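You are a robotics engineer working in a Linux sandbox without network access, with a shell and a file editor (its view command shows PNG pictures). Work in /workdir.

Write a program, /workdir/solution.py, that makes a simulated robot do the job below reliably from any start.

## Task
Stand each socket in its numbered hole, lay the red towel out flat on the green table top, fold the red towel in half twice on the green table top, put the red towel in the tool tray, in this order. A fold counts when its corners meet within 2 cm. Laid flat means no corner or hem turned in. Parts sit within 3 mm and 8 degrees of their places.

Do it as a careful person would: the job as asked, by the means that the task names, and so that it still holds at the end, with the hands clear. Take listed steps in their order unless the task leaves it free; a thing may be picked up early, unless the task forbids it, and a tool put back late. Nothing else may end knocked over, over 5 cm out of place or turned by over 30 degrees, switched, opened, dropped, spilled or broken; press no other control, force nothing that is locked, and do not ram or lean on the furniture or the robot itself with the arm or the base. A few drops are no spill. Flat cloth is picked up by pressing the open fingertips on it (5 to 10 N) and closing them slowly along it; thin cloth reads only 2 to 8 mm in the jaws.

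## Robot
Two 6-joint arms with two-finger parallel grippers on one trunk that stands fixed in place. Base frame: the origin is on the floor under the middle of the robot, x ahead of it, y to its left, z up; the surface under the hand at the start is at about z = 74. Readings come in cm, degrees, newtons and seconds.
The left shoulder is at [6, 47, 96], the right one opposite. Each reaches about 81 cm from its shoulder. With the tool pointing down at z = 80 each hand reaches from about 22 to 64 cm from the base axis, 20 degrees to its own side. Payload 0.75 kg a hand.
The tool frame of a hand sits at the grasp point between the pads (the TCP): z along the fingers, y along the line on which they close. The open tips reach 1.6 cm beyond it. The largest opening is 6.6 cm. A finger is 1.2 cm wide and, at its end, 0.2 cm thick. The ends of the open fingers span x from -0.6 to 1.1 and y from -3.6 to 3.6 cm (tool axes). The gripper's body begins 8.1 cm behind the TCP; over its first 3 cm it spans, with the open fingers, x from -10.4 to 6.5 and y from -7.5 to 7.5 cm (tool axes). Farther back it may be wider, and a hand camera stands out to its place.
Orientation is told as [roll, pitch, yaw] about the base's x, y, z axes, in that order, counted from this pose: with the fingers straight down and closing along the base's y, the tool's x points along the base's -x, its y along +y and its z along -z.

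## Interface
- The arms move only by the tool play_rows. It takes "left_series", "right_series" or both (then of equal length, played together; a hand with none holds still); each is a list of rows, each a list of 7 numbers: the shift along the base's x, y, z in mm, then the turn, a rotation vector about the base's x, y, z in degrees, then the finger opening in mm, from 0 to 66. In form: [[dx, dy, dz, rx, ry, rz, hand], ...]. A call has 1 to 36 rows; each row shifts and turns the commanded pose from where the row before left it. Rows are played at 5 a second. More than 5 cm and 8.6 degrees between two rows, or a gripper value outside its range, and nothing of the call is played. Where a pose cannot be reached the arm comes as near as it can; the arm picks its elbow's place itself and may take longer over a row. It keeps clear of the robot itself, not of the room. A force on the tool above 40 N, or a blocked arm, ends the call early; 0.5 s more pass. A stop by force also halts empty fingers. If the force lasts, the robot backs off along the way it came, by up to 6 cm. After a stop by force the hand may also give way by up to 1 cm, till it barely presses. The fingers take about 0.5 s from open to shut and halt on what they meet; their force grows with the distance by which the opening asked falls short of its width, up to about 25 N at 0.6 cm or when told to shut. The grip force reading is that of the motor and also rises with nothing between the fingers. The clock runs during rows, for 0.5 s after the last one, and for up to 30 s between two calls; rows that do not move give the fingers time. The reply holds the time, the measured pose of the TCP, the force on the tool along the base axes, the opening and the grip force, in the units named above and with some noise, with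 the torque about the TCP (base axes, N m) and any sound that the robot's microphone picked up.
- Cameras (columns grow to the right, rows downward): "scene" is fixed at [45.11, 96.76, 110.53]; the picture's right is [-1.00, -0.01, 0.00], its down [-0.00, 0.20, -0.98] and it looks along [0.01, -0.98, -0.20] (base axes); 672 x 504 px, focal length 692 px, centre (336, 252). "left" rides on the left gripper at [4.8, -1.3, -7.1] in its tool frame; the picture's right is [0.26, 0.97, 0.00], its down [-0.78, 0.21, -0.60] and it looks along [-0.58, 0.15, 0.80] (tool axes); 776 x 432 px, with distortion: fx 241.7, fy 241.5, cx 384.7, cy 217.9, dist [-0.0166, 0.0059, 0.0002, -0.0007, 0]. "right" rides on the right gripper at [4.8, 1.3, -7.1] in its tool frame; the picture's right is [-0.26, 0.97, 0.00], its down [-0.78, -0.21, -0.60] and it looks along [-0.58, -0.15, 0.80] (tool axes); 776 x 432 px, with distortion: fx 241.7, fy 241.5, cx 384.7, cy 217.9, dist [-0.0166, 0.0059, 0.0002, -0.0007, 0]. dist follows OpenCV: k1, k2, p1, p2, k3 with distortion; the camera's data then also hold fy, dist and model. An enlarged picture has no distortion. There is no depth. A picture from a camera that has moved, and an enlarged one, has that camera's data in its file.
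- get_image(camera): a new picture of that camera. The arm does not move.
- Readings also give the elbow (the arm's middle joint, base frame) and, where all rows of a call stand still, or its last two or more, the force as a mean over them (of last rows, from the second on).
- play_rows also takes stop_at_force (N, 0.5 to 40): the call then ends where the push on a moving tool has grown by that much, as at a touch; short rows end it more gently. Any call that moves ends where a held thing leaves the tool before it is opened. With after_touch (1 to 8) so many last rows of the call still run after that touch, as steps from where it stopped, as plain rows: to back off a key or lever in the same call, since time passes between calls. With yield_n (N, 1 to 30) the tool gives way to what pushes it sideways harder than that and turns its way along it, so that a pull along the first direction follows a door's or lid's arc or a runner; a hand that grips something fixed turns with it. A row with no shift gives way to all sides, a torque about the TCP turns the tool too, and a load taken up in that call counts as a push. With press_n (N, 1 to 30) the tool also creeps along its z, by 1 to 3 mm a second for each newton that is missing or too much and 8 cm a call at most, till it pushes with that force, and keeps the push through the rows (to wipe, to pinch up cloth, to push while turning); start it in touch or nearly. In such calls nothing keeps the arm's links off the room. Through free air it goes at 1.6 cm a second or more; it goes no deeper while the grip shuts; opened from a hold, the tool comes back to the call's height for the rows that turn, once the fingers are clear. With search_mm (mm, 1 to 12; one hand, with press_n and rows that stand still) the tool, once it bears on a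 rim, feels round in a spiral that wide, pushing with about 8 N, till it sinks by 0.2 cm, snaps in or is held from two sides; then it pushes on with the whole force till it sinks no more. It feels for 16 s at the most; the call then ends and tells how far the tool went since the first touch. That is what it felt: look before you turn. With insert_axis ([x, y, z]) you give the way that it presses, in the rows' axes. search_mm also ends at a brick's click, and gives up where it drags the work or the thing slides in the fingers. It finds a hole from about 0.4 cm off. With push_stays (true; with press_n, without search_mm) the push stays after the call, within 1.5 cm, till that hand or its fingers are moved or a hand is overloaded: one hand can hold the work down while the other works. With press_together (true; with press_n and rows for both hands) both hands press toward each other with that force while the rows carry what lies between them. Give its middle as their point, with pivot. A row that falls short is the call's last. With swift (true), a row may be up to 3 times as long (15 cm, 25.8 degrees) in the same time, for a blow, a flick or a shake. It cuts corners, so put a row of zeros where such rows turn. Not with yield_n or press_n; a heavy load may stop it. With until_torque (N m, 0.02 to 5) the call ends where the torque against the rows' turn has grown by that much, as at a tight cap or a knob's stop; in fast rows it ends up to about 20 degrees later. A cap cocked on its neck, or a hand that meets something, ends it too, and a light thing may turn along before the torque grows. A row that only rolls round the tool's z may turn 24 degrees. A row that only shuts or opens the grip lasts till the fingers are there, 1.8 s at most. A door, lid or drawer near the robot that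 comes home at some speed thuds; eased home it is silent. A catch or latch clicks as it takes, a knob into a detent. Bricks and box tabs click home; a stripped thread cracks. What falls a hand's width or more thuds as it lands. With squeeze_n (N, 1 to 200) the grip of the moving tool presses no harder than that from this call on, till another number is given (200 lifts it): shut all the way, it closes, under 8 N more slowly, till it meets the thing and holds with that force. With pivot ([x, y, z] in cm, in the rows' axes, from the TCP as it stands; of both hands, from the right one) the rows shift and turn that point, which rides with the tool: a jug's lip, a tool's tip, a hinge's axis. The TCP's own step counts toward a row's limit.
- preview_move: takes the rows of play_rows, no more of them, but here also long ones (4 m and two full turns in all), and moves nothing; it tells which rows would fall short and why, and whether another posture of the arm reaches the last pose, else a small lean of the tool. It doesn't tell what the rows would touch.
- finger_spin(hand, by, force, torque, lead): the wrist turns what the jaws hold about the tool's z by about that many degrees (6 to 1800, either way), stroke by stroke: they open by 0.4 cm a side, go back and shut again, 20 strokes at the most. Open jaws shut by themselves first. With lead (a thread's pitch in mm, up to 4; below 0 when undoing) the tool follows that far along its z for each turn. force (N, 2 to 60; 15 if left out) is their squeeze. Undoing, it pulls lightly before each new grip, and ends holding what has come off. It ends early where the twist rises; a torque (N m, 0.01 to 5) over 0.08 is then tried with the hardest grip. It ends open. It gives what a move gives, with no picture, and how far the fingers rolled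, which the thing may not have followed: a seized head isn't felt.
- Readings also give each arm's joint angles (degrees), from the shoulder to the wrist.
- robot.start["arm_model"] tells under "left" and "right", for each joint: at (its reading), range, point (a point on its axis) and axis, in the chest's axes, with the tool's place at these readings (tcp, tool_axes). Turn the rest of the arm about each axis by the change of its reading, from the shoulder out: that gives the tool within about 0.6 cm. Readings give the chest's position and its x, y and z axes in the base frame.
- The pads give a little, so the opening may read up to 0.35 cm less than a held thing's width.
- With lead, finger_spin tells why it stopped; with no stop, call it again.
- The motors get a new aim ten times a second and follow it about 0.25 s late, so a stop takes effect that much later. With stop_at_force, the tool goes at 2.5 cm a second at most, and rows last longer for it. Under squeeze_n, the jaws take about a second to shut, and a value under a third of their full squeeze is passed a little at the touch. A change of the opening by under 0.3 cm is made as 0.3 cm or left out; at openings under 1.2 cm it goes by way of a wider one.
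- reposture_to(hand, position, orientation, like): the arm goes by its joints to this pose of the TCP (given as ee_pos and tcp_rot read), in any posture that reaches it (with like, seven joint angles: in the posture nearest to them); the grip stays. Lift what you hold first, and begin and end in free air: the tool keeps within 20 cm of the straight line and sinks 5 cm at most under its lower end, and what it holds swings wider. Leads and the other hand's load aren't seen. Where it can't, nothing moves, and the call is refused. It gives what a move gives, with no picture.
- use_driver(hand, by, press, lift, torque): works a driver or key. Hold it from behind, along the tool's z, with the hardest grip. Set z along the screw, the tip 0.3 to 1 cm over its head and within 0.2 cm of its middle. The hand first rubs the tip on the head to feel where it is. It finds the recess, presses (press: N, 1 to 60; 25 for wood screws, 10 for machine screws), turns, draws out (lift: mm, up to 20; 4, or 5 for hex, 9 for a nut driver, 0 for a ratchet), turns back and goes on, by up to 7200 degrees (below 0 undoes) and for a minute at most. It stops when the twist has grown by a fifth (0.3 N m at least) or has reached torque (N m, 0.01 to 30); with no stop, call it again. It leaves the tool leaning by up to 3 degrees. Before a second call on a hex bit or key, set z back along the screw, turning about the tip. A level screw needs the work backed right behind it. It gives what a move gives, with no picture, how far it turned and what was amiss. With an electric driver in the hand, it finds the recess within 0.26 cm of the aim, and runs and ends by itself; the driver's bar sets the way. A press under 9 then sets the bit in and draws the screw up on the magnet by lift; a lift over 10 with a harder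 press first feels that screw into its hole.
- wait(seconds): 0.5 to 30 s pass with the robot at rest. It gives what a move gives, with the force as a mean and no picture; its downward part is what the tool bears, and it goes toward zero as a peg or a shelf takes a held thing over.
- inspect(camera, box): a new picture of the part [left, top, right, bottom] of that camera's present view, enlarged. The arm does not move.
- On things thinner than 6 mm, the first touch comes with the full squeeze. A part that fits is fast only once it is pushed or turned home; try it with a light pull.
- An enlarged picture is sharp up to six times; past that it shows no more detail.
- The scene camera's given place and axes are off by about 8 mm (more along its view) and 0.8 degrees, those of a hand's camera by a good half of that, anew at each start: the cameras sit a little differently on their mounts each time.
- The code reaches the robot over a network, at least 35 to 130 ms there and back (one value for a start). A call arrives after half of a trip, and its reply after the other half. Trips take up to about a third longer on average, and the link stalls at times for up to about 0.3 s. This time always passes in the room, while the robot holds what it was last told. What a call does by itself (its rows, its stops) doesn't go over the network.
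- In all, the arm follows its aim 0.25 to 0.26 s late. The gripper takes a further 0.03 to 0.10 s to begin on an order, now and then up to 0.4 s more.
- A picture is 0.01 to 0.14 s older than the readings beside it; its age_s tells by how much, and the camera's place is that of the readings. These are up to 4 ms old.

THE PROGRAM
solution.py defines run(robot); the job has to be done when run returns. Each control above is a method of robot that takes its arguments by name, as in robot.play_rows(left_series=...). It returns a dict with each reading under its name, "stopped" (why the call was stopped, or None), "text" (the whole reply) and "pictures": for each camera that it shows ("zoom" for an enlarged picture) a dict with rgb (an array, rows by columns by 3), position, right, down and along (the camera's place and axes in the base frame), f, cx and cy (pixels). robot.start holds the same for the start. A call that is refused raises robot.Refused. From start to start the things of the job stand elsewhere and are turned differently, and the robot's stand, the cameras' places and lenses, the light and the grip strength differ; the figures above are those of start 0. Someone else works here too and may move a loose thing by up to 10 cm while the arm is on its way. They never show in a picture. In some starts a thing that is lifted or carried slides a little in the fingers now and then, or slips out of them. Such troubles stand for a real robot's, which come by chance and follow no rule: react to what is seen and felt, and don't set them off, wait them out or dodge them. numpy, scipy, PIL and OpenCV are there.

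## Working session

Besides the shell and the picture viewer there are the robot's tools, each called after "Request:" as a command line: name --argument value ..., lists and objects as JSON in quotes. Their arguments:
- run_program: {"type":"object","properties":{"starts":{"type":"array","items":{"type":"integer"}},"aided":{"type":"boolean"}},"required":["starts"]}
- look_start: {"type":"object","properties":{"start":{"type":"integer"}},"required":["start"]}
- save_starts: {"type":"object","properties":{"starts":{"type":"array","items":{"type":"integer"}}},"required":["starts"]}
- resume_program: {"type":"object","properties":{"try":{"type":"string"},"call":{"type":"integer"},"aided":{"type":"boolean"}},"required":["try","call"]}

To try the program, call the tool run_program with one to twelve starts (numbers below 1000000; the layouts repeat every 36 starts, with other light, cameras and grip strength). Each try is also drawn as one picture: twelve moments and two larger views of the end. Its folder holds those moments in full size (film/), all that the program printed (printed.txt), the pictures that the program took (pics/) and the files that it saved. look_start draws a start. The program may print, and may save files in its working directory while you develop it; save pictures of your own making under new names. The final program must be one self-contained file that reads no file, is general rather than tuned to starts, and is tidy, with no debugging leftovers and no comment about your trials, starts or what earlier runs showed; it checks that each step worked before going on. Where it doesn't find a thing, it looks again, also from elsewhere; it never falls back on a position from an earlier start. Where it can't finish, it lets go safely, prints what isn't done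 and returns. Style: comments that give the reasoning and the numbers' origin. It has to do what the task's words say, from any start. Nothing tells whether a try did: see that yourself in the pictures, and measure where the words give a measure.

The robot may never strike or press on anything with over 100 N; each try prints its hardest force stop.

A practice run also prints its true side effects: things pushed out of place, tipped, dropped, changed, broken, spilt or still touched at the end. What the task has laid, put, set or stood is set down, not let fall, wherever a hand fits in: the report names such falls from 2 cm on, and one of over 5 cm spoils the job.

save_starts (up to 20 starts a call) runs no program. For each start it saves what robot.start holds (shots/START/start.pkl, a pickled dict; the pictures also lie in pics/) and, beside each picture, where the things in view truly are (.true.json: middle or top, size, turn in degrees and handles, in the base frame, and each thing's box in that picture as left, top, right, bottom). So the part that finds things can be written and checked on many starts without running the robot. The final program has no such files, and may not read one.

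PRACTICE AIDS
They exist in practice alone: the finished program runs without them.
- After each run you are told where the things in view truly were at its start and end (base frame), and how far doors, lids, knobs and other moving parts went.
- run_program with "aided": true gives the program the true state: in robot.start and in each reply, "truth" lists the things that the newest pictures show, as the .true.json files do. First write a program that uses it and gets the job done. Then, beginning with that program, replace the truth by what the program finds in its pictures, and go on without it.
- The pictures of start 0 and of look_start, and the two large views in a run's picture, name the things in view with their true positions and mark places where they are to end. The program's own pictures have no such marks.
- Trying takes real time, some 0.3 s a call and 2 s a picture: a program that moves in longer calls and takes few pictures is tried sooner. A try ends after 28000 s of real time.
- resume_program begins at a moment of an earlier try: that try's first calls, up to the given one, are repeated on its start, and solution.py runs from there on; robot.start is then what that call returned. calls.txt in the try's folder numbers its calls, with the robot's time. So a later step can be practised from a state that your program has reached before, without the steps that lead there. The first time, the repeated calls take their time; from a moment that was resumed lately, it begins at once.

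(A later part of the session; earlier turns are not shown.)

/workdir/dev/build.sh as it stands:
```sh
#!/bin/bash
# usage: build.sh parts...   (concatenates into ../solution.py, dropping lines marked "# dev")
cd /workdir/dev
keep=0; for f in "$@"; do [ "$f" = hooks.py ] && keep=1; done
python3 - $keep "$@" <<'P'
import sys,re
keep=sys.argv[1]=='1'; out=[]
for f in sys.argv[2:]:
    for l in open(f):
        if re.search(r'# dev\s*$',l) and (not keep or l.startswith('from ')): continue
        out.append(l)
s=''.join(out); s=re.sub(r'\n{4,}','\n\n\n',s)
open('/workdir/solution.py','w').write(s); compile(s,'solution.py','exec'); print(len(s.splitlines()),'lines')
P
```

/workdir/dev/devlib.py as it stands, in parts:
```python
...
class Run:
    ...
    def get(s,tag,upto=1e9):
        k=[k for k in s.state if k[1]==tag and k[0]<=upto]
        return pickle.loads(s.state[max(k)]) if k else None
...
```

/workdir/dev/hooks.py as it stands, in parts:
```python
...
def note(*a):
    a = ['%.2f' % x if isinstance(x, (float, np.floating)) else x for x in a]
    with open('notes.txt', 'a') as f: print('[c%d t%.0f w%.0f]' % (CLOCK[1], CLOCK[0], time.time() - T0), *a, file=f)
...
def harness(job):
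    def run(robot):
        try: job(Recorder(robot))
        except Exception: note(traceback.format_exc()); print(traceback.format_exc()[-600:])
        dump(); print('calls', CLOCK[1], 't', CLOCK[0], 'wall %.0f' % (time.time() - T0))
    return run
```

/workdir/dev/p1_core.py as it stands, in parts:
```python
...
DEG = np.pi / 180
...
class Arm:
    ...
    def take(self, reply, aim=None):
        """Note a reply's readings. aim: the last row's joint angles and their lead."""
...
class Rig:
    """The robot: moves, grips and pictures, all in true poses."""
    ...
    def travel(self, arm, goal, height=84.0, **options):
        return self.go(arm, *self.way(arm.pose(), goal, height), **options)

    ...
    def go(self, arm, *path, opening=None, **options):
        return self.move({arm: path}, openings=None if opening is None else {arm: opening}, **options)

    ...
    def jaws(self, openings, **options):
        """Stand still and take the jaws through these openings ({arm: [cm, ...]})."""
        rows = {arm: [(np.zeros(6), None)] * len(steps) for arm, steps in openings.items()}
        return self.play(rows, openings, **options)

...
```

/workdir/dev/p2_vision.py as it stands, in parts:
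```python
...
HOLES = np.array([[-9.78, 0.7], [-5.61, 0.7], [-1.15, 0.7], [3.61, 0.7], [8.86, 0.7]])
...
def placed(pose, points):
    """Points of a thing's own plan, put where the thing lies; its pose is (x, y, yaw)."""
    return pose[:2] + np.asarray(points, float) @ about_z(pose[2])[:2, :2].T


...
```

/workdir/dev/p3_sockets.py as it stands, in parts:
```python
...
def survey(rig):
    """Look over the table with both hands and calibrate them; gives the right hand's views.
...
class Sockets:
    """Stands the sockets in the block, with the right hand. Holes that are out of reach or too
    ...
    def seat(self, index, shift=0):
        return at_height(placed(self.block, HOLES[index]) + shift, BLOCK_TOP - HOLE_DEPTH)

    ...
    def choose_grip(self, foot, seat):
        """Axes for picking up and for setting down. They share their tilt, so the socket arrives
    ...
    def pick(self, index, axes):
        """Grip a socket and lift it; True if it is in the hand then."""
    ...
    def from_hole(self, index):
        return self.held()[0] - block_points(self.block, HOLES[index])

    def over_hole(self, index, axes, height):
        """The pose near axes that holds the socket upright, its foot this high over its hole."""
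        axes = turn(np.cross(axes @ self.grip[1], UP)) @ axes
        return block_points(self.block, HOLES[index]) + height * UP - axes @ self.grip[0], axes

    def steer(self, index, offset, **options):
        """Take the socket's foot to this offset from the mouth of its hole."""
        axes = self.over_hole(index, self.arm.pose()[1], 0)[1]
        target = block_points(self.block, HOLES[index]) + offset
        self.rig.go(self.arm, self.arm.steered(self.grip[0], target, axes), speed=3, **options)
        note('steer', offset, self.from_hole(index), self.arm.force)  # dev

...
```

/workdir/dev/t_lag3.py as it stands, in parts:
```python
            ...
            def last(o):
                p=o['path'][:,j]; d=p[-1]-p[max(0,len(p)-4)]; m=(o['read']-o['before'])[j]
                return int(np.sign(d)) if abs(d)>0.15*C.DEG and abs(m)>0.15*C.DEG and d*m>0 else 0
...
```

Request:
run_program --starts '[0,4,17,31,29,3,16,12]' --aided true

```text
start 0: the program ran to its end; ended at 325 s after 260 calls; force stops 0; side effects: none; picture: runs/009_start0/film.png
truly, at the start (base frame, cm): socket block middle [77.5, -44.6, 75.3], turned 77.0 degrees; thirteen millimetre socket middle [54.6, -42.2, 76.3], turned -2.0 degrees; seventeen millimetre socket middle [38.7, -52.1, 76.3], turned -2.0 degrees; nineteen millimetre socket middle [46.9, -46.9, 76.3], turned -2.0 degrees; twenty-two millimetre socket middle [54.2, -52.6, 76.3], turned -2.0 degrees; twenty-seven millimetre socket middle [39.6, -41.6, 76.3], turned -2.0 degrees; red towel middle [54.6, -22.7, 75.8], its own corners [[49.1, -19.0, 74.1], [43.8, -29.2, 75.4], [61.3, -28.1, 74.1], [65.0, -9.6, 74.1]], 32% lying open; green table top top [65.0, 7.7, 74.0], turned 90.0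 degrees; tray top [47.4, -46.9, 74.4], turned -2.0 degrees; tool tray middle [47.4, -46.9, 75.1], turned -2.0 degrees
truly, at the end (base frame, cm): socket block middle [76.5, -44.5, 75.3], turned 94.0 degrees; thirteen millimetre socket middle [76.7, -54.2, 76.9], turned -54.0 degrees; seventeen millimetre socket middle [76.3, -50.1, 76.9], turned 58.0 degrees; nineteen millimetre socket middle [76.0, -45.6, 76.9], turned 43.0 degrees; twenty-two millimetre socket middle [75.5, -41.0, 76.9], turned 32.0 degrees; twenty-seven millimetre socket middle [75.1, -35.8, 76.9], turned -20.0 degrees; red towel middle [54.6, -22.7, 75.8], its own corners [[49.1, -19.0, 74.1], [43.8, -29.2, 75.4], [61.3, -28.1, 74.1], [65.0, -9.6, 74.1]], 32% lying open; green table top top [65.0, 7.7, 74.0], turned 90.0 degrees; tray top [47.4, -46.9, 74.4], turned -2.0 degrees; tool tray middle [47.4, -46.9, 75.1], turned -2.0 degrees; folded blue t-shirt middle [50.9, 60.3, 76.9], turned -89.0 degrees; folded blue t-shirt middle [52.6, 60.8, 74.9], turned -91.0 degrees
calls 260 t 324.8 wall 669

start 4: the program ran to its end; ended at 230 s after 170 calls; force stops 0; side effects: none; picture: runs/009_start4/film.png
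truly, at the start (base frame, cm): socket block middle [73.0, -40.4, 75.3], turned -86.0 degrees; thirteen millimetre socket middle [44.8, -53.2, 76.3], turned -89.0 degrees; seventeen millimetre socket middle [34.0, -37.9, 76.3], turned -89.0 degrees; nineteen millimetre socket middle [39.6, -45.8, 76.3], turned -89.0 degrees; twenty-two millimetre socket middle [34.3, -53.4, 76.3], turned -89.0 degrees; twenty-seven millimetre socket middle [44.5, -38.2, 76.3], turned -89.0 degrees; red towel middle [50.0, -18.5, 75.8], its own corners [[46.1, -19.2, 74.1], [46.7, -30.9, 77.6], [51.9, -28.3, 74.7], [57.9, -5.7, 74.1]], 28% lying open; green table top top [60.0, 7.7, 74.0], turned 90.0 degrees; tray top [39.6, -46.3, 74.4], turned -89.0 degrees; tool tray middle [39.6, -46.3, 75.1], turned -89.0 degrees
truly, at the end (base frame, cm): socket block middle [71.6, -40.6, 75.3], turned -82.0 degrees; thirteen millimetre socket middle [71.0, -30.8, 76.9], turned -31.0 degrees; seventeen millimetre socket middle [71.6, -34.9, 76.9], turned -132.0 degrees; nineteen millimetre socket middle [72.2, -39.4, 76.9], turned -37.0 degrees; twenty-two millimetre socket middle [72.9, -44.1, 76.9], turned -23.0 degrees; twenty-seven millimetre socket middle [73.7, -49.2, 76.9], turned -56.0 degrees; red towel middle [50.0, -18.5, 75.8], its own corners [[46.1, -19.2, 74.1], [46.7, -30.9, 77.6], [51.9, -28.3, 74.7], [57.9, -5.7, 74.1]], 28% lying open; green table top top [60.0, 7.7, 74.0], turned 90.0 degrees; tray top [39.6, -46.3, 74.4], turned -89.0 degrees; tool tray middle [39.6, -46.3, 75.1], turned -89.0 degrees; folded blue t-shirt middle [45.9, 60.3, 76.9], turned -89.0 degrees; folded blue t-shirt middle [47.6, 60.8, 74.9], turned -91.0 degrees
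calls 170 t 229.8 wall 496

start 17: the program ran to its end; ended at 197 s after 154 calls; force stops 0; side effects: none; picture: runs/009_start17/film.png
truly, at the start (base frame, cm): socket block middle [77.7, -43.9, 75.3], turned 27.0 degrees; thirteen millimetre socket middle [45.5, -55.3, 76.3], turned -90.0 degrees; seventeen millimetre socket middle [35.0, -39.8, 76.3], turned -90.0 degrees; nineteen millimetre socket middle [40.5, -47.8, 76.3], turned -90.0 degrees; twenty-two millimetre socket middle [35.0, -55.3, 76.3], turned -90.0 degrees; twenty-seven millimetre socket middle [45.5, -40.3, 76.3], turned -90.0 degrees; red towel middle [50.3, -14.3, 75.7], its own corners [[45.7, -14.0, 74.1], [46.1, -26.3, 77.6], [56.5, -22.7, 74.1], [57.2, -2.6, 74.1]], 29% lying open; green table top top [60.0, 7.7, 74.0], turned 90.0 degrees; tray top [40.5, -48.3, 74.4], turned -90.0 degrees; tool tray middle [40.5, -48.3, 75.1], turned -90.0 degrees
truly, at the end (base frame, cm): socket block middle [67.9, -45.3, 75.3], turned 26.0 degrees; thirteen millimetre socket middle [59.0, -49.0, 76.9], turned -73.0 degrees; seventeen millimetre socket middle [62.6, -47.1, 76.9], turned -151.0 degrees; nineteen millimetre socket middle [66.7, -45.2, 76.9], turned -47.0 degrees; twenty-two millimetre socket middle [70.9, -43.0, 76.9], turned 0.0 degrees; twenty-seven millimetre socket middle [75.6, -40.8, 76.9], turned -61.0 degrees; red towel middle [50.3, -14.3, 75.7], its own corners [[45.7, -14.0, 74.1], [46.1, -26.3, 77.6], [56.5, -22.7, 74.1], [57.2, -2.6, 74.1]], 29% lying open; green table top top [60.0, 7.7, 74.0], turned 90.0 degrees; tray top [40.5, -48.3, 74.4], turned -90.0 degrees; tool tray middle [40.5, -48.3, 75.1], turned -90.0 degrees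; folded blue t-shirt middle [45.9, 60.3, 76.9], turned -89.0 degrees; folded blue t-shirt middle [47.6, 60.8, 74.9], turned -91.0 degrees
calls 154 t 197.2 wall 416

start 31: the program ran to its end; ended at 225 s after 174 calls; force stops 0; side effects: none; picture: runs/009_start31/film.png
truly, at the start (base frame, cm): socket block middle [71.5, -44.5, 75.3], turned -176.0 degrees; thirteen millimetre socket middle [49.9, -53.6, 76.3], turned -92.0 degrees; seventeen millimetre socket middle [40.0, -37.7, 76.3], turned -92.0 degrees; nineteen millimetre socket middle [45.1, -45.9, 76.3], turned -92.0 degrees; twenty-two millimetre socket middle [39.4, -53.2, 76.3], turned -92.0 degrees; twenty-seven millimetre socket middle [50.4, -38.6, 76.3], turned -92.0 degrees; red towel middle [57.8, -17.1, 75.5], its own corners [[53.6, -15.5, 74.1], [48.1, -25.5, 77.6], [53.6, -26.2, 74.1], [69.9, -10.6, 74.1]], 31% lying open; green table top top [65.0, 7.7, 74.0], turned 90.0 degrees; tray top [45.1, -46.4, 74.4], turned -92.0 degrees; tool tray middle [45.1, -46.4, 75.1], turned -92.0 degrees
truly, at the end (base frame, cm): socket block middle [70.5, -44.2, 75.3], turned -174.0 degrees; thirteen millimetre socket middle [80.2, -43.8, 76.9], turned -29.0 degrees; seventeen millimetre socket middle [76.0, -44.3, 76.9], turned -39.0 degrees; nineteen millimetre socket middle [71.7, -44.9, 76.9], turned -46.0 degrees; twenty-two millimetre socket middle [66.9, -45.3, 76.9], turned -35.0 degrees; twenty-seven millimetre socket middle [61.8, -45.9, 76.9], turned -95.0 degrees; red towel middle [57.8, -17.1, 75.5], its own corners [[53.6, -15.5, 74.1], [48.1, -25.5, 77.6], [53.6, -26.2, 74.1], [69.9, -10.6, 74.1]], 31% lying open; green table top top [65.0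, 7.7, 74.0], turned 90.0 degrees; tray top [42.1, -46.2, 74.4], turned -85.0 degrees; tool tray middle [42.1, -46.2, 75.1], turned -85.0 degrees; folded blue t-shirt middle [50.9, 60.3, 76.9], turned -89.0 degrees; folded blue t-shirt middle [52.6, 60.8, 74.9], turned -91.0 degrees
calls 174 t 224.7 wall 439

start 29: the program ran to its end; ended at 218 s after 160 calls; force stops 0; side effects: none; picture: runs/009_start29/film.png
truly, at the start (base frame, cm): socket block middle [62.9, -51.2, 75.3], turned 99.0 degrees; thirteen millimetre socket middle [45.1, -54.2, 76.3], turned -90.0 degrees; seventeen millimetre socket middle [34.7, -38.6, 76.3], turned -90.0 degrees; nineteen millimetre socket middle [40.1, -46.7, 76.3], turned -90.0 degrees; twenty-two millimetre socket middle [34.6, -54.1, 76.3], turned -90.0 degrees; twenty-seven millimetre socket middle [45.2, -39.2, 76.3], turned -90.0 degrees; red towel middle [46.8, -17.8, 75.7], its own corners [[43.7, -14.5, 74.1], [35.4, -24.3, 77.6], [47.2, -32.4, 74.1], [61.9, -10.4, 74.1]], 36% lying open; green table top top [60.0, 7.7, 74.0], turned 90.0 degrees; tray top [40.1, -47.2, 74.4], turned -90.0 degrees; tool tray middle [40.1, -47.2, 75.1], turned -90.0 degrees
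truly, at the end (base frame, cm): socket block middle [62.4, -50.3, 75.3], turned 98.0 degrees; thirteen millimetre socket middle [63.1, -60.0, 76.9], turned -70.0 degrees; seventeen millimetre socket middle [62.5, -55.8, 76.9], turned 163.0 degrees; nineteen millimetre socket middle [61.9, -51.5, 76.9], turned -50.0 degrees; twenty-two millimetre socket middle [61.3, -46.8, 76.9], turned -11.0 degrees; twenty-seven millimetre socket middle [60.5, -41.6, 76.9], turned -125.0 degrees; red towel middle [46.8, -17.8, 75.7], its own corners [[43.7, -14.5, 74.1], [35.4, -24.3, 77.6], [47.2, -32.4, 74.1], [61.9, -10.4, 74.1]], 36% lying open; green table top top [60.0, 7.7, 74.0], turned 90.0 degrees; tray top [40.1, -47.2, 74.4], turned -90.0 degrees; tool tray middle [40.1, -47.2, 75.1], turned -90.0 degrees; folded blue t-shirt middle [45.9, 60.3, 76.9], turned -89.0 degrees; folded blue t-shirt middle [47.6, 60.8, 74.9], turned -91.0 degrees
calls 160 t 217.6 wall 452

start 3: the program ran to its end; ended at 187 s after 136 calls; force stops 0; side effects: none; picture: runs/009_start3/film.png
truly, at the start (base frame, cm): socket block middle [72.7, -42.4, 75.3], turned 158.0 degrees; thirteen millimetre socket middle [44.3, -54.1, 76.3], turned -91.0 degrees; seventeen millimetre socket middle [34.1, -38.4, 76.3], turned -91.0 degrees; nineteen millimetre socket middle [39.5, -46.5, 76.3], turned -91.0 degrees; twenty-two millimetre socket middle [33.8, -53.9, 76.3], turned -91.0 degrees; twenty-seven millimetre socket middle [44.6, -39.1, 76.3], turned -91.0 degrees; red towel middle [46.3, -16.9, 75.9], its own corners [[43.7, -12.4, 74.1], [35.2, -22.7, 77.5], [46.1, -32.2, 74.1], [60.1, -9.3, 74.1]], 34% lying open; green table top top [60.0, 7.7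, 74.0], turned 90.0 degrees; tray top [39.5, -47.0, 74.4], turned -91.0 degrees; tool tray middle [39.5, -47.0, 75.1], turned -91.0 degrees
truly, at the end (base frame, cm): socket block middle [71.3, -42.7, 75.3], turned 160.0 degrees; thirteen millimetre socket middle [80.2, -46.7, 76.9], turned -30.0 degrees; seventeen millimetre socket middle [76.3, -45.2, 76.9], turned -47.0 degrees; nineteen millimetre socket middle [72.1, -43.7, 76.9], turned -43.0 degrees; twenty-two millimetre socket middle [67.6, -42.2, 76.9], turned -11.0 degrees; twenty-seven millimetre socket middle [62.7, -40.3, 76.9], turned -63.0 degrees; red towel middle [46.3, -16.9, 75.9], its own corners [[43.7, -12.4, 74.1], [35.2, -22.7, 77.5], [46.1, -32.2, 74.1], [60.1, -9.3, 74.1]], 34% lying open; green table top top [60.0, 7.7, 74.0], turned 90.0 degrees; tray top [39.5, -47.0, 74.4], turned -91.0 degrees; tool tray middle [39.5, -47.0, 75.1], turned -91.0 degrees; folded blue t-shirt middle [45.9, 60.3, 76.9], turned -89.0 degrees; folded blue t-shirt middle [47.6, 60.8, 74.9], turned -91.0 degrees
calls 136 t 187.1 wall 365

start 16: the program ran to its end; ended at 210 s after 165 calls; force stops 0; side effects: none; picture: runs/009_start16/film.png
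truly, at the start (base frame, cm): socket block middle [75.0, -50.1, 75.3], turned -178.0 degrees; thirteen millimetre socket middle [43.1, -55.2, 76.3], turned -91.0 degrees; seventeen millimetre socket middle [32.8, -39.6, 76.3], turned -91.0 degrees; nineteen millimetre socket middle [38.2, -47.6, 76.3], turned -91.0 degrees; twenty-two millimetre socket middle [32.6, -55.1, 76.3], turned -91.0 degrees; twenty-seven millimetre socket middle [43.3, -40.2, 76.3], turned -91.0 degrees; red towel middle [51.2, -15.2, 75.7], its own corners [[46.8, -16.0, 74.1], [44.7, -26.1, 77.6], [50.4, -23.3, 74.1], [60.2, -6.3, 74.1]], 28% lying open; green table top top [60.0, 7.7, 74.0], turned 90.0 degrees; tray top [38.2, -48.1, 74.4], turned -91.0 degrees; tool tray middle [38.2, -48.1, 75.1], turned -91.0 degrees
truly, at the end (base frame, cm): socket block middle [74.3, -49.9, 75.3], turned -176.0 degrees; thirteen millimetre socket middle [84.0, -49.9, 76.9], turned -27.0 degrees; seventeen millimetre socket middle [79.8, -50.2, 76.9], turned -45.0 degrees; nineteen millimetre socket middle [75.5, -50.5, 76.9], turned -132.0 degrees; twenty-two millimetre socket middle [70.7, -50.8, 76.9], turned -1.0 degrees; twenty-seven millimetre socket middle [65.5, -51.2, 76.9], turned -139.0 degrees; red towel middle [51.2, -15.2, 75.7], its own corners [[46.8, -16.0, 74.1], [44.7, -26.1, 77.6], [50.4, -23.3, 74.1], [60.2, -6.3, 74.1]], 28% lying open; green table top top [60.0, 7.7, 74.0], turned 90.0 degrees; tray top [38.2, -48.1, 74.4], turned -91.0 degrees; tool tray middle [38.2, -48.1, 75.1], turned -91.0 degrees; folded blue t-shirt middle [45.9, 60.3, 76.9], turned -89.0 degrees; folded blue t-shirt middle [47.6, 60.8, 74.9], turned -91.0 degrees
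calls 165 t 210.0 wall 423

start 12: the program ran to its end; ended at 150 s after 114 calls; force stops 0; side effects: none; picture: runs/009_start12/film.png
truly, at the start (base frame, cm): socket block middle [71.5, -37.3, 75.3], turned -97.0 degrees; thirteen millimetre socket middle [48.5, -54.5, 76.3], turned -94.0 degrees; seventeen millimetre socket middle [39.0, -38.4, 76.3], turned -94.0 degrees; nineteen millimetre socket middle [44.0, -46.7, 76.3], turned -94.0 degrees; twenty-two millimetre socket middle [38.0, -53.9, 76.3], turned -94.0 degrees; twenty-seven millimetre socket middle [49.4, -39.6, 76.3], turned -94.0 degrees; red towel middle [45.3, -16.0, 75.8], its own corners [[42.0, -15.8, 74.1], [40.5, -27.1, 77.6], [47.6, -26.2, 74.1], [54.5, -3.7, 74.1]], 29% lying open; green table top top [60.0, 7.7, 74.0], turned 90.0 degrees; tray top [43.9, -47.2, 74.4], turned -94.0 degrees; tool tray middle [43.9, -47.2, 75.1], turned -94.0 degrees
truly, at the end (base frame, cm): socket block middle [70.8, -37.4, 75.3], turned -98.0 degrees; thirteen millimetre socket middle [73.0, -27.9, 76.9], turned -26.0 degrees; seventeen millimetre socket middle [72.3, -32.0, 76.9], turned -147.0 degrees; nineteen millimetre socket middle [71.7, -36.4, 76.9], turned -36.0 degrees; twenty-two millimetre socket middle [71.0, -41.1, 76.9], turned -23.0 degrees; twenty-seven millimetre socket middle [70.3, -46.3, 76.9], turned -104.0 degrees; red towel middle [45.3, -16.0, 75.8], its own corners [[42.0, -15.8, 74.1], [40.5, -27.1, 77.6], [47.6, -26.2, 74.1], [54.5, -3.7, 74.1]], 29% lying open; green table top top [60.0, 7.7, 74.0], turned 90.0 degrees; tray top [43.9, -47.2, 74.4], turned -94.0 degrees; tool tray middle [43.9, -47.2, 75.1], turned -94.0 degrees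; folded blue t-shirt middle [45.9, 60.3, 76.9], turned -89.0 degrees; folded blue t-shirt middle [47.6, 60.8, 74.9], turned -91.0 degrees
calls 114 t 150.2 wall 320
```

```bash
cd /workdir/runs; for d in 009_*; do echo == $d $(grep -c "] dip" $d/notes.txt) dips $(grep -c "] steer" $d/notes.txt) steers; grep "LOST\|STOPPED\|KEY\|slide \|hooked\|slid to\|END\|Trace" $d/notes.txt | grep -v "slide look" | cut -c1-170; done
```

```text
== 009_start0 14 dips 67 steers
[c18 t23 w64] slide 2 [-8.  0.] from [ 78.07 -44.86   1.34  76.39  -0.     0.  ] tilts [40, 25, 15]
[c22 t36 w79] hooked [ 78.27 -45.61  75.75] [-0.12 -0.12 -0.34]
[c27 t44 w91] slid to [ 70.37 -45.06   1.27  76.44  -0.    -0.  ]
[c85 t110 w226] slide 2 [7.88 0.14] from [ 70.18 -44.99   1.29  76.44  -0.    -0.  ] tilts [15, 25, 40]
[c89 t114 w233] hooked [ 69.45 -45.99  75.41] [ 0.02  0.11 -0.01]
[c94 t122 w250] slid to [ 77.46 -44.43   1.76  76.4    0.    -0.  ]
[c94 t122 w250] slide 2 [-7.  0.] from [ 77.46 -44.43   1.76  76.4    0.    -0.  ] tilts [40, 25, 15]
[c98 t128 w259] hooked [ 78.15 -45.43  75.78] [-0.09 -0.15 -0.36]
[c103 t134 w276] slid to [ 70.93 -45.04   1.31  76.46  -0.    -0.  ]
[c103 t134 w276] slide 2 [7.13 0.18] from [ 70.93 -45.04   1.31  76.46  -0.    -0.  ] tilts [15, 25, 40]
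[c107 t140 w284] hooked [ 70.42 -45.87  75.43] [-0.12 -0.05 -0.03]
[c112 t147 w299] slid to [ 77.35 -44.62   1.72  76.31  -0.    -0.  ]
[c112 t147 w299] slide 2 [-6.  0.] from [ 77.35 -44.62   1.72  76.31  -0.    -0.  ] tilts [40, 25, 20]
[c116 t153 w308] hooked [ 77.94 -45.9   75.72] [-0.07  0.1  -0.31]
[c121 t160 w324] slid to [ 71.9  -44.93   1.35  76.46  -0.    -0.  ]
[c121 t160 w324] slide 2 [6.17 0.07] from [ 71.9  -44.93   1.35  76.46  -0.    -0.  ] tilts [20, 30, 40]
[c125 t165 w331] hooked [ 71.39 -45.91  75.46] [ 0.02  0.06 -0.06]
[c130 t172 w347] slid to [ 77.56 -44.61   1.7   76.4    0.    -0.  ]
[c130 t172 w347] slide 2 [-6.  0.] from [ 77.56 -44.61   1.7   76.4    0.    -0.  ] tilts [40, 30, 20]
[c134 t178 w356] hooked [ 78.21 -45.86  75.67] [-0.13  0.08 -0.27]
[c139 t185 w371] slid to [ 72.29 -45.01   1.33  76.46  -0.    -0.  ]
[c139 t185 w371] slide 2 [5.78 0.16] from [ 72.29 -45.01   1.33  76.46  -0.    -0.  ] tilts [20, 30, 40]
[c143 t190 w379] hooked [ 71.68 -46.06  75.37] [0.08 0.13 0.03]
[c148 t197 w392] slid to [ 77.5  -44.65   1.68  76.41   0.    -0.  ]
[c260 t325 w669] END astray [ 0.96 -0.15]
== 009_start12 5 dips 20 steers
[c114 t150 w320] END astray [0.72 0.12]
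== 009_start16 8 dips 42 steers
[c18 t23 w61] slide 2 [-11.59   3.11] from [ 75.07 -49.9    3.18  76.42   0.    -0.  ] tilts [35, 25, 15, 15]
[c22 t36 w76] hooked [ 77.09 -50.41  75.63] [-0.08 -0.05 -0.23]
[c28 t45 w92] slid to [ 63.7  -46.78   3.16  76.5    0.    -0.  ]
[c86 t112 w225] slide 2 [11.74 -3.1 ] from [ 63.33 -46.81   3.15  76.52  -0.     0.  ] tilts [15, 15, 20, 35]
[c90 t116 w232] hooked [ 64.8  -47.52  75.29] [-0.02 -0.    0.11]
[c96 t125 w254] slid to [ 74.56 -49.6    3.22  76.53   0.     0.  ]
[c165 t210 w423] END astray [ 0.79 -0.31]
== 009_start17 7 dips 34 steers
[c18 t23 w64] slide 0 [-12.56  -3.36] from [ 78.59 -43.28   0.48  76.59   0.    -0.  ] tilts [15, 15, 15, 15]
[c22 t35 w81] slide 0 [-3.46 -2.  ] from [ 69.59 -44.18   0.47  76.58  -0.    -0.  ] tilts [15, 15]
[c26 t41 w90] hooked [ 60.97 -47.96  75.62] [-0.04  0.02 -0.22]
[c30 t47 w100] slid to [ 65.98 -45.93   0.48  76.59  -0.    -0.  ]
[c48 t68 w144] slide 3 [3.63 1.71] from [ 65.96 -45.89   0.48  76.64  -0.    -0.  ] tilts [15, 25]
[c52 t73 w151] hooked [ 68.9  -43.67  75.36] [ 0.08 -0.04  0.05]
[c56 t79 w163] slid to [ 68.8  -44.8    0.47  76.59  -0.    -0.  ]
[c154 t197 w416] END astray [0.63 0.54]
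== 009_start29 8 dips 40 steers
[c18 t24 w64] slide 2 [1.29 4.83] from [ 62.23 -51.88   1.71  76.63  -0.    -0.  ] tilts [15, 15, 15]
[c22 t38 w82] hooked [ 62.16 -53.06  75.44] [-0.04 -0.07 -0.04]
[c27 t45 w93] slid to [ 63.22 -47.71   1.69  76.55  -0.     0.  ]
[c48 t72 w148] slide 1 [-1.   -4.22] from [ 63.23 -47.66   1.68  76.6   -0.     0.  ] tilts [15, 15]
[c52 t76 w156] hooked [ 63.51 -53.39  75.59] [-0.08 -0.06 -0.19]
[c56 t82 w166] slid to [ 62.44 -50.88   1.68  76.56  -0.     0.  ]
[c160 t218 w452] END astray [ 0.5  -0.94]
== 009_start3 5 dips 24 steers
[c18 t24 w51] slide 3 [-8.  0.] from [ 72.29 -43.16   2.75  76.52   0.    -0.  ] tilts [15, 15, 15]
[c22 t36 w66] hooked [ 69.03 -42.38  75.44] [ 0.06 -0.01 -0.04]
[c27 t43 w78] slid to [ 64.91 -43.08   2.77  76.49   0.    -0.  ]
[c66 t96 w181] slide 2 [ 7.44 -0.05] from [ 64.86 -43.11   2.76  76.56   0.     0.  ] tilts [15, 15, 25]
[c70 t101 w189] hooked [ 66.1  -44.03  75.61] [-0.21 -0.12 -0.2 ]
[c75 t108 w204] slid to [ 71.5  -43.27   2.77  76.51  -0.    -0.  ]
[c136 t187 w365] END astray [1.13 0.24]
== 009_start31 8 dips 35 steers
[c18 t23 w50] slide 2 [-6.   10.39] from [ 72.39 -43.7    3.22  76.63  -0.    -0.  ] tilts [25, 20, 15, 15]
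[c22 t35 w63] hooked [ 74.23 -44.27  75.51] [-0.12 -0.04 -0.11]
[c28 t44 w84] slid to [ 66.33 -33.46   3.45  76.68  -0.     0.  ]
[c30 t48 w89] LOST 0 {'name': 'thirteen millimetre socket', 'centre': [48.3, -52.6, 76.3], 'size': [2.2, 2.2, 3.8], 'yaw': -85.0, 'tilt': 0, 'foot_top_z': [74.4, 78.2]}
[c36 t58 w106] slide 2 [-1.29 -4.83] from [ 66.33 -33.46   3.45  76.68  -0.     0.  ] tilts [15, 15, 15]
[c40 t64 w115] hooked [ 67.84 -33.65  75.35] [ 0.09 -0.12  0.06]
[c45 t71 w129] slid to [ 65.86 -37.76   3.16  76.68  -0.    -0.  ]
[c84 t119 w229] slide 2 [ 6.61 -5.88] from [ 65.78 -37.81   3.16  76.69   0.     0.  ] tilts [15, 15, 25]
[c88 t124 w236] hooked [ 67.13 -38.34  75.43] [ 0.14 -0.1  -0.03]
[c93 t131 w251] slid to [ 72.03 -43.46   3.27  76.65  -0.    -0.  ]
[c174 t225 w439] END astray [ 0.86 -0.16]
== 009_start4 11 dips 44 steers
[c26 t42 w91] STOPPED stopped in row 5 (right hand): the held thing left the tool; the commanded pose is now the measured one
[c26 t42 w91] LOST 0 {'name': 'thirteen millimetre socket', 'centre': [45.6, -52.5, 76.3], 'size': [2.2, 2.2, 3.8], 'yaw': -95.0, 'tilt': 0, 'foot_top_z': [74.4, 78.2]}
[c170 t230 w496] END astray [1.21 0.11]
```

```bash
cd /workdir/runs; for d in 009_start0 009_start4; do echo == $d;  grep "PLACE\|dip\|seated" $d/notes.txt | cut -c1-130; done
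```

```text
== 009_start0
[c27 t44 w91] PLACE 4 [25, 25] [50, 10] R 67.18
[c44 t64 w132] dip (0, 0) [-0.25 -0.   -0.72] [-0.8  0.8 -1.1]
[c47 t67 w139] seated [ 0.08 -0.   -0.01] 0.76 [ 0.09 -0.01 -0.01] [-0.02 -0.    1.  ] 0.77
[c48 t69 w141] PLACE 3 [20, 20] [-10, 0] R 65.02
[c65 t88 w180] dip (0, 0) [ 0.14  0.08 -0.11] [-5.  -0.5  5. ]
[c73 t96 w197] dip (-0.13, 0) [-0.12 -0.06 -0.09] [-0.8 -1.   3.2]
[c81 t105 w216] dip (0.13, 0) [-0.15 -0.03 -0.79] [-9.6 -2.   0.8]
[c84 t108 w224] seated [-0.11  0.04  0.16] 0.60 [-0.12  0.04  0.16] [0.01 0.   1.  ] 0.58
[c148 t197 w392] PLACE 0 [40, 40] [40, -10] R 72.21
[c165 t218 w437] dip (0, 0) [-0.06 -0.09 -0.18] [-5.   0.2  4.2]
[c171 t224 w452] dip (-0.13, 0) [-0.03 -0.03 -0.15] [ 6.3 -0.6  4.2]
[c179 t232 w470] dip (0.13, 0) [ 0.26 -0.05 -0.07] [-10.5   0.6   5.3]
[c187 t240 w491] dip (0, 0.12) [-0.25  0.1  -0.73] [-1.2  0.1  1.7]
[c190 t242 w499] seated [ 0.04 -0.05  0.04] 0.60 [-0.12 -0.02  0.05] [ 0.06 -0.01  1.  ] 0.61
[c191 t244 w501] PLACE 1 [40, 40] [-59, 0] R 71.29
[c205 t263 w539] dip (0, 0) [-0.05  0.06 -0.63] [-3.9  0.3  1.1]
[c208 t266 w546] seated [ 0.1  -0.01 -0.07] 0.61 [ 0.08 -0.   -0.06] [ 0.04 -0.    1.  ] 0.61
[c209 t268 w549] PLACE 2 [35, 35] [-40, 0] R 70.60
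[c224 t286 w585] dip (0, 0) [-0.1  -0.05 -0.24] [-4.7 -0.2  0.7]
[c232 t295 w604] dip (-0.13, 0) [-0.01  0.01 -0.14] [-3.5 -0.4  5. ]
[c239 t302 w619] dip (0.13, 0) [0.32 0.01 0.04] [4.6 0.7 5.2]
[c247 t309 w636] dip (0, 0.12) [-0.02  0.08 -0.07] [-4.5 -0.6  4.9]
[c255 t317 w653] dip (0, -0.12) [-0.2   0.06 -0.6 ] [0.1 0.5 1.6]
[c258 t320 w663] seated [ 0.22 -0.02  0.06] 0.60 [-0.11 -0.03  0.06] [0.03 0.   1.  ] 0.50
== 009_start4
[c18 t24 w64] PLACE 0 [30, 30] [-50, 10] R 69.37
[c32 t52 w108] PLACE 0 [30, 30] [-50, 10] R 69.37
[c49 t74 w155] dip (0, 0) [ 0.12  0.01 -0.23] [ 1.6 -0.4  0.4]
[c54 t81 w169] dip (-0.13, 0) [-0.12 -0.03 -0.1 ] [1.2 0.2 3.6]
[c60 t88 w185] dip (0.13, 0) [-0.14 -0.1  -0.87] [-6.1 -2.3  0.5]
[c63 t91 w193] seated [ 0.07 -0.    0.09] 0.82 [ 0.08 -0.    0.08] [-0.01 -0.    1.  ] 0.79
[c64 t93 w195] PLACE 4 [30, 30] [-29, 0] R 68.81
[c79 t113 w236] dip (0, 0) [-0.24  0.02 -0.78] [ 0.5 -0.2  0.9]
[c82 t116 w244] seated [ 0.11 -0.01  0.08] 0.74 [ 0.09 -0.    0.09] [-0.01 -0.    1.  ] 0.74
[c83 t118 w246] PLACE 1 [30, 30] [59, 10] R 68.54
[c99 t140 w293] dip (0, 0) [-0.36 -0.07 -0.99] [-6.4 -2.3  0.9]
[c102 t143 w302] seated [-0.02 -0.05  0.01] 0.45 [ 0.22  0.02 -0.05] [0.02 0.   1.  ] 0.61
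[c103 t145 w305] PLACE 3 [25, 25] [-59, 0] R 68.20
[c120 t168 w351] dip (0, 0) [ 0.02 -0.04 -0.36] [3.5 0.1 1.1]
[c123 t171 w360] seated [-0.04  0.04  0.06] 0.58 [0.01 0.01 0.04] [-0.01  0.    1.  ] 0.56
[c124 t173 w364] PLACE 2 [25, 25] [-39, 10] R 67.82
[c141 t194 w407] dip (0, 0) [-0.15 -0.02 -0.31] [ 2.3 -1.3  0.6]
[c147 t201 w425] dip (-0.13, 0) [-0.17 -0.02 -0.27] [2.4 0.6 1.8]
[c153 t208 w442] dip (0.13, 0) [ 0.03  0.01 -0.11] [ 3.9  1.4 10.3]
[c161 t217 w463] dip (0, 0.12) [ 0.07 -0.01 -0.13] [-6.6 -0.9  6.1]
[c165 t222 w476] dip (0, -0.12) [-0.21 -0.04 -0.63] [-11.1  -0.2   0.9]
[c168 t225 w488] seated [-0.17 -0.01  0.08] 0.56 [ 0.07 -0.03  0.06] [0.03 0.   1.  ] 0.66
```

```bash
cd /workdir/dev; cat > t_err.py <<'P'
import sys,re,glob
from devlib import *
from p2_vision import *
np.set_printoptions(precision=2,suppress=True,linewidth=200)
N=['thirteen','seventeen','nineteen','twenty-two','twenty-seven']
for d in sorted(glob.glob('/workdir/runs/%s_*'%sys.argv[1])):
    log=pickle.load(open(d+'/log.pkl','rb')); T={}; TT=[]
    for n,a,r in log:
        T=dict(T); T.update({t['name']:t for t in r.get('truth',[])}); TT.append(T)
    i=None
    def tr(c):
        T=TT[c]; s=T[N[i]+' millimetre socket']; b=T['socket block']
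        return np.r_[np.array(s['centre'][:2])-placed(np.r_[b['centre'][:2],b['yaw']*DEG],HOLES[i]),s['centre'][2]-1.9-76.6],s['tilt']
    for l in open(d+'/notes.txt'):
        m=re.match(r'\[c(\d+) .*?\] PLACE (\d) \[(\d+)',l)
        if m: i=int(m[2]); tilt=m[3]
        m=re.match(r'\[c(\d+) .*?\] steer \[[^\]]*\] \[([^\]]*)\]',l)
        if m: pre=np.array(m[2].split(),float)
        m=re.match(r'\[c(\d+) .*?\] dip (\(.*?\)) \[([^\]]*)\] \[([^\]]*)\]',l)
        if m:
            c=int(m[1]); est=np.array(m[3].split(),float)
            if est[2]>-.35 or len(sys.argv)>2: print(d[-7:],c,i,'t',tilt,m[2],'pre',pre,'true',*tr(c-1),'| post',est,'true',*tr(c),'Fz',m[4].split()[2])
P
python3 t_err.py 009
```

```text
_start0 65 3 t 20 (0, 0) pre [0.23 0.17 0.05] true [0.18 0.14 0.  ] 0 | post [ 0.14  0.08 -0.11] true [ 0.08  0.04 -0.1 ] 0 Fz 5.
_start0 73 3 t 20 (-0.13, 0) pre [-0.19 -0.11  0.11] true [-0.12 -0.06  0.  ] 2 | post [-0.12 -0.06 -0.09] true [-0.12 -0.06 -0.2 ] 2 Fz 3.2
_start0 165 0 t 40 (0, 0) pre [-0.17 -0.07 -0.05] true [-0.23 -0.    0.  ] 1 | post [-0.06 -0.09 -0.18] true [-0.13 -0.   -0.2 ] 1 Fz 4.2
_start0 171 0 t 40 (-0.13, 0) pre [-0.14 -0.01 -0.03] true [-0.23 -0.    0.  ] 1 | post [-0.03 -0.03 -0.15] true [-0.13 -0.   -0.2 ] 1 Fz 4.2
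_start0 179 0 t 40 (0.13, 0) pre [0.2  0.01 0.03] true [ 0.07 -0.    0.  ] 1 | post [ 0.26 -0.05 -0.07] true [ 0.07 -0.   -0.1 ] 2 Fz 5.3
_start0 224 2 t 35 (0, 0) pre [-0.01 -0.04 -0.05] true [-0.    0.01 -0.1 ] 0 | post [-0.1  -0.05 -0.24] true [-0.1   0.01 -0.3 ] 1 Fz 0.7
_start0 232 2 t 35 (-0.13, 0) pre [0.05 0.01 0.09] true [0.1  0.11 0.  ] 1 | post [-0.01  0.01 -0.14] true [-0.    0.11 -0.2 ] 1 Fz 5.
_start0 239 2 t 35 (0.13, 0) pre [0.17 0.01 0.03] true [ 0.2   0.01 -0.1 ] 1 | post [0.32 0.01 0.04] true [0.4  0.01 0.  ] 2 Fz 5.2
_start0 247 2 t 35 (0, 0.12) pre [0.   0.17 0.23] true [0.1  0.21 0.1 ] 1 | post [-0.02  0.08 -0.07] true [-0.    0.11 -0.2 ] 1 Fz 4.9
start16 66 1 t 15 (0, 0) pre [-0.11 -0.03 -0.18] true [-0.11  0.   -0.1 ] 1 | post [ 0.01 -0.09 -0.33] true [-0.01 -0.1  -0.3 ] 1 Fz 1.4
start16 74 1 t 15 (-0.13, 0) pre [-0.06 -0.07  0.01] true [-0.11  0.    0.1 ] 2 | post [-0.04 -0.05 -0.32] true [-0.11  0.   -0.2 ] 2 Fz 4.8
start16 152 4 t 15 (0, 0) pre [ 0.13 -0.09 -0.06] true [ 0.09 -0.08 -0.1 ] 0 | post [ 0.16 -0.05 -0.11] true [ 0.09 -0.08 -0.1 ] 0 Fz 5.1
start17 91 2 t 15 (0, 0) pre [ 0.17 -0.02  0.53] true [ 0.34 -0.    0.4 ] 0 | post [ 0.   -0.03 -0.04] true [ 0.14 -0.   -0.2 ] 1 Fz 9.7
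start17 121 1 t 15 (0, 0) pre [-0.08  0.15  0.1 ] true [-0.08  0.22  0.2 ] 1 | post [-0.16  0.14 -0.09] true [-0.18  0.22  0.  ] 0 Fz 7.3
start29 93 2 t 15 (0, 0) pre [-0.02 -0.02  0.04] true [ 0.08 -0.08  0.  ] 1 | post [ 0.12 -0.05 -0.09] true [ 0.18 -0.08 -0.1 ] 1 Fz 8.1
start29 139 4 t 15 (0, 0) pre [ 0.12 -0.    0.27] true [ 0.17 -0.01  0.3 ] 2 | post [-0.11  0.06 -0.21] true [-0.13 -0.01 -0.2 ] 3 Fz 2.5
start29 147 4 t 15 (-0.13, 0) pre [-0.11 -0.07  0.19] true [-0.13 -0.11  0.2 ] 4 | post [-0.11  0.02 -0.29] true [-0.13 -0.11 -0.3 ] 4 Fz 4.9
start31 110 2 t 25 (0, 0) pre [-0.02 -0.01  0.22] true [-0.03  0.05  0.3 ] 1 | post [-0.19 -0.09 -0.17] true [-0.23 -0.05 -0.1 ] 1 Fz 2.9
start31 154 4 t 15 (0, 0) pre [0.17 0.05 0.45] true [0.21 0.17 0.4 ] 0 | post [-0.04  0.03 -0.16] true [ 0.01  0.17 -0.2 ] 1 Fz 5.
start31 161 4 t 15 (-0.13, 0) pre [-0.11 -0.02  0.05] true [-0.09  0.07  0.  ] 2 | post [-0.08 -0.05 -0.16] true [ 0.01  0.07 -0.2 ] 2 Fz 4.6
_start4 49 0 t 30 (0, 0) pre [ 0.    0.06 -0.08] true [-0.22 -0.01 -0.1 ] 1 | post [ 0.12  0.01 -0.23] true [-0.12 -0.01 -0.3 ] 1 Fz 0.4
_start4 54 0 t 30 (-0.13, 0) pre [ 0.02 -0.03  0.4 ] true [-0.12 -0.11  0.4 ] 0 | post [-0.12 -0.03 -0.1 ] true [-0.22 -0.11 -0.1 ] 0 Fz 3.6
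_start4 141 2 t 25 (0, 0) pre [-0.11  0.02 -0.15] true [-0.08 -0.02 -0.2 ] 2 | post [-0.15 -0.02 -0.31] true [-0.08 -0.12 -0.4 ] 2 Fz 0.6
_start4 147 2 t 25 (-0.13, 0) pre [0.01 0.03 0.43] true [ 0.02 -0.02  0.3 ] 2 | post [-0.17 -0.02 -0.27] true [-0.08 -0.12 -0.4 ] 2 Fz 1.8
_start4 153 2 t 25 (0.13, 0) pre [0.19 0.07 0.26] true [0.25 0.07 0.1 ] 1 | post [ 0.03  0.01 -0.11] true [ 0.05 -0.03 -0.2 ] 1 Fz 10.3
_start4 161 2 t 25 (0, 0.12) pre [ 0.07 -0.06  0.1 ] true [ 0.05 -0.03  0.  ] 1 | post [ 0.07 -0.01 -0.13] true [ 0.05 -0.03 -0.2 ] 1 Fz 6.1
```

```bash
cd /workdir/dev; grep "steer\|foot\|again\|dip" ../runs/009_start0/notes.txt | sed -n 8,34p | cut -c1-120; python3 t_lag2.py 009_start0 56 81 | cut -c1-150
```

```text
[c45 t66 w134] steer [-0.25 -0.   -2.  ] [-0.2   0.02 -1.7 ] [-2.  -1.2  2.3]
[c59 t81 w168] foot [0.21 0.08 2.38]
[c60 t84 w171] steer [0.27 0.02 0.9 ] [0.1  0.07 0.75] [0.4 0.9 0.8]
[c61 t84 w172] steer [0.15 0.01 0.5 ] [ 0.02 -0.09  0.28] [-6.3  0.   0.4]
[c62 t85 w174] steer [0.07 0.01 0.23] [-0.04  0.02  0.13] [-9.  -1.2 -0.1]
[c63 t86 w175] steer [0.02 0.   0.08] [-0.01  0.03  0.13] [-7.3 -0.3  0.1]
[c64 t87 w177] steer [0.02 0.   0.08] [0.23 0.17 0.05] [4.6 0.7 0.3]
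[c65 t88 w180] dip (0, 0) [ 0.14  0.08 -0.11] [-5.  -0.5  5. ]
[c67 t90 w185] foot [0.25 0.1  1.18]
[c68 t91 w187] steer [0.14 0.01 0.9 ] [ 0.22 -0.1   1.22] [-11.4  -0.9  -0.8]
[c69 t93 w190] steer [0.02 0.   0.5 ] [ 0.02 -0.03  0.64] [-8.9 -1.1  0. ]
[c70 t93 w191] steer [-0.01 -0.    0.4 ] [0.04 0.11 0.24] [4.9 0.8 0.2]
[c71 t94 w192] steer [-0.07 -0.01  0.19] [-0.15  0.12  0.09] [-6.1 -0.3 -0.7]
[c72 t95 w194] steer [-0.12 -0.01  0.04] [-0.19 -0.11  0.11] [0.5 0.4 0.1]
[c73 t96 w197] dip (-0.13, 0) [-0.12 -0.06 -0.09] [-0.8 -1.   3.2]
[c75 t98 w203] foot [-0.57 -0.15  0.61]
[c76 t100 w206] steer [0.3  0.03 0.56] [0.26 0.02 0.66] [-12.   -1.7  -1.4]
[c77 t101 w208] steer [0.28 0.02 0.5 ] [0.27 0.02 0.66] [-8.9 -0.8  0.7]
[c78 t102 w209] steer [0.25 0.02 0.4 ] [0.36 0.03 0.45] [-5.8 -0.2  0.5]
[c79 t102 w211] steer [0.23 0.02 0.35] [0.35 0.02 0.36] [-7.4 -1.5 -0.8]
[c80 t103 w213] steer [0.22 0.02 0.3 ] [0.18 0.02 0.29] [-6.5 -0.2 -0.8]
[c81 t105 w216] dip (0.13, 0) [-0.15 -0.03 -0.79] [-9.6 -2.   0.8]
[c82 t106 w220] steer [-0.15 -0.03 -2.  ] [-0.   -0.   -1.54] [0.1 0.3 4.2]
[c159 t210 w422] foot [-0.04 -0.14  2.41]
[c160 t212 w426] steer [ 0.24 -0.03  0.9 ] [ 0.2  -0.02  0.81] [-11.4   0.6   0.1]
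[c161 t213 w427] steer [ 0.13 -0.01  0.5 ] [ 0.48 -0.02  1.01] [ 2.6 -0.3  0.8]
[c162 t214 w430] steer [ 0.11 -0.01  0.4 ] [ 0.25 -0.06  0.56] [1.5 0.4 0.7]
56 n 5 R49 op3.0 cmd-read [ 0.05 -1.89 -1.86  1.42] moved [ 0.03 -8.38 -1.87 10.01] last3 [ 0.   -6.98 -2.05  9.03]  
57 n 8 R65 op3.0 cmd-read [ 0.17  0.63 -2.95  1.79] moved [ 11.59  33.43 -60.46  27.99] last3 [  4.72  20.23 -38.19  18.07]  
58 n 2 R64 op3.0 cmd-read [ 0.16  0.32 -1.48  1.25] moved [ 0.06  0.12  2.92 -3.63] last3 [ 0.05 -0.19  4.39 -4.18]  
60 n 4 R64 op3.0 cmd-read [ 0.17  0.64 -2.4   1.83] moved [-0.03  1.02  1.12 -1.94] last3 [-0.02  1.34  0.2  -1.35]  
61 n 1 R64 op3.0 cmd-read [ 0.11  0.37 -2.2   1.45] moved [ 0.06  0.51 -0.16  0.03] last3 [-0.01  0.24  0.04 -0.35]  
62 n 1 R64 op3.0 cmd-read [ 0.05  0.26 -2.1   1.16] moved [ 0.    0.17 -0.08  0.07] last3 [-0.06  0.06  0.01 -0.22]  
63 n 1 R64 op3.0 cmd-read [-0.02  0.35 -2.18  1.1 ] moved [ 0.01 -0.03  0.08 -0.15] last3 [-0.05  0.06  0.01 -0.21]  
64 n 1 R65 op3.0 cmd-read [-0.04  0.44 -2.57  2.1 ] moved [-0.03 -0.03  0.41 -1.14] last3 [-0.06  0.05  0.01 -0.14]  
65 n 5 R64 op3.0 cmd-read [ 0.01  0.86 -2.05  1.54] moved [-0.06  0.3  -0.4   0.5 ] last3 [-0.    0.6   0.1  -0.05]  
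66 n 5 R65 op3.0 cmd-read [ 0.05 -2.77 -2.24  1.58] moved [-0.04 -0.22 -2.04  2.55] last3 [-0.   -0.95 -0.86  1.81]  
68 n 1 R64 op3.0 cmd-read [ 0.15  0.07 -1.53  1.14] moved [-0.02  0.03 -0.18  0.31] last3 [ 0.07  2.87  0.53 -0.12]  
69 n 3 R64 op3.0 cmd-read [ 0.13  0.4  -1.97  1.44] moved [ 0.1   0.26  0.52 -0.37] last3 [ 0.08  0.59  0.08 -0.07]  
70 n 1 R64 op3.0 cmd-read [ 0.09  0.35 -2.24  1.76] moved [ 0.03  0.26  0.29 -0.69] last3 [-0.02  0.21  0.02 -0.38]  
71 n 1 R64 op3.0 cmd-read [-0.    0.26 -2.2   1.85] moved [ 0.04  0.1  -0.04  0.44] last3 [-0.05  0.01  0.    0.54]  
72 n 1 R64 op3.0 cmd-read [-0.02  0.44 -2.42  1.53] moved [-0.05 -0.13  0.23 -0.03] last3 [-0.07  0.05  0.01 -0.35]  
73 n 5 R64 op3.0 cmd-read [-0.11  1.06 -2.39  1.94] moved [ 0.08  0.17  0.09 -0.45] last3 [-0.    0.65  0.09 -0.04]  
74 n 5 R65 op3.0 cmd-read [ 0.03 -2.24 -3.23  2.12] moved [-0.14 -0.74 -0.24  2.24] last3 [ 0.   -0.96 -0.8   1.77]  
76 n 3 R65 op3.0 cmd-read [ 0.04  0.5  -2.7   1.43] moved [ 0.01  0.19 -0.02 -2.21] last3 [ 0.02  2.92  0.51 -2.9 ]  
77 n 1 R65 op3.0 cmd-read [ 0.05  0.61 -2.61  1.2 ] moved [-0.    0.03 -0.07  0.03] last3 [ 0.01  0.15  0.02 -0.2 ]  
78 n 1 R65 op3.0 cmd-read [ 0.05  0.62 -2.58  1.45] moved [ 0.01  0.23  0.   -0.43] last3 [ 0.01  0.23  0.03 -0.18]  
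79 n 1 R65 op3.0 cmd-read [ 0.06  0.5  -2.39  1.84] moved [-0.01  0.17 -0.18  0.11] last3 [-0.    0.06  0.01  0.5 ]  
80 n 1 R64 op3.0 cmd-read [ 0.04  0.55 -2.48  1.82] moved [ 0.03 -0.03  0.1   0.33] last3 [0.01 0.02 0.   0.32]  
81 n 5 R64 op2.9 cmd-read [ 0.08  0.47 -2.22  1.64] moved [-0.04  1.   -0.12  0.12] last3 [-0.    0.77  0.11 -0.05]  
```

```bash
cd /workdir/dev; cat > e6.py <<'P'
from p3_sockets import *  # dev
from hooks import *  # dev

def job(robot):
    rig = Rig(robot)
    views = survey(rig)
    s = Sockets(rig, views); arm = rig.right
    i = 3
    g = s.choose_grip(s.standing[i], s.seat(i))
    s.pick(i, g[0])
    rig.travel(arm, s.over_hole(i, g[1], 4.6), height=0)
    rig.go(arm, s.over_hole(i, g[1], 3.6), speed=5)
    def show(tag):
        t = TRUTH['twenty-two millimetre socket']['centre']
        note(tag, s.from_hole(i), 'q', np.array(robot.last['right_joint angles']), 'rot', np.array(robot.last['right_tcp_rot']), t)
    show('arrived')
    for k in range(5):
        rig.jaws({arm: [0.0]}); show('still')
    for k in range(3):
        arm.take(robot.wait(seconds=0.5)); show('wait')
    for d in ([0.1, 0, 0], [0.1, 0, 0], [0, 0.1, 0], [0, 0.1, 0], [0, 0, -0.2], [0, 0, -0.2], [-0.1, 0, 0], [-0.1, 0, 0], [0, -0.1, 0], [0, -0.1, 0], [0, 0, -0.2], [0, 0, -0.2]):
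        want = s.from_hole(i) + d
        s.steer(i, want); show('moved %s err %s' % (d, s.from_hole(i) - want))
        rig.jaws({arm: [0.0]}); show('still')
        arm.take(robot.wait(seconds=0.5)); show('wait')

run = harness(job)
P
./build.sh p1_core.py p2_vision.py p3_sockets.py hooks.py e6.py
```

```text
1308 lines
```

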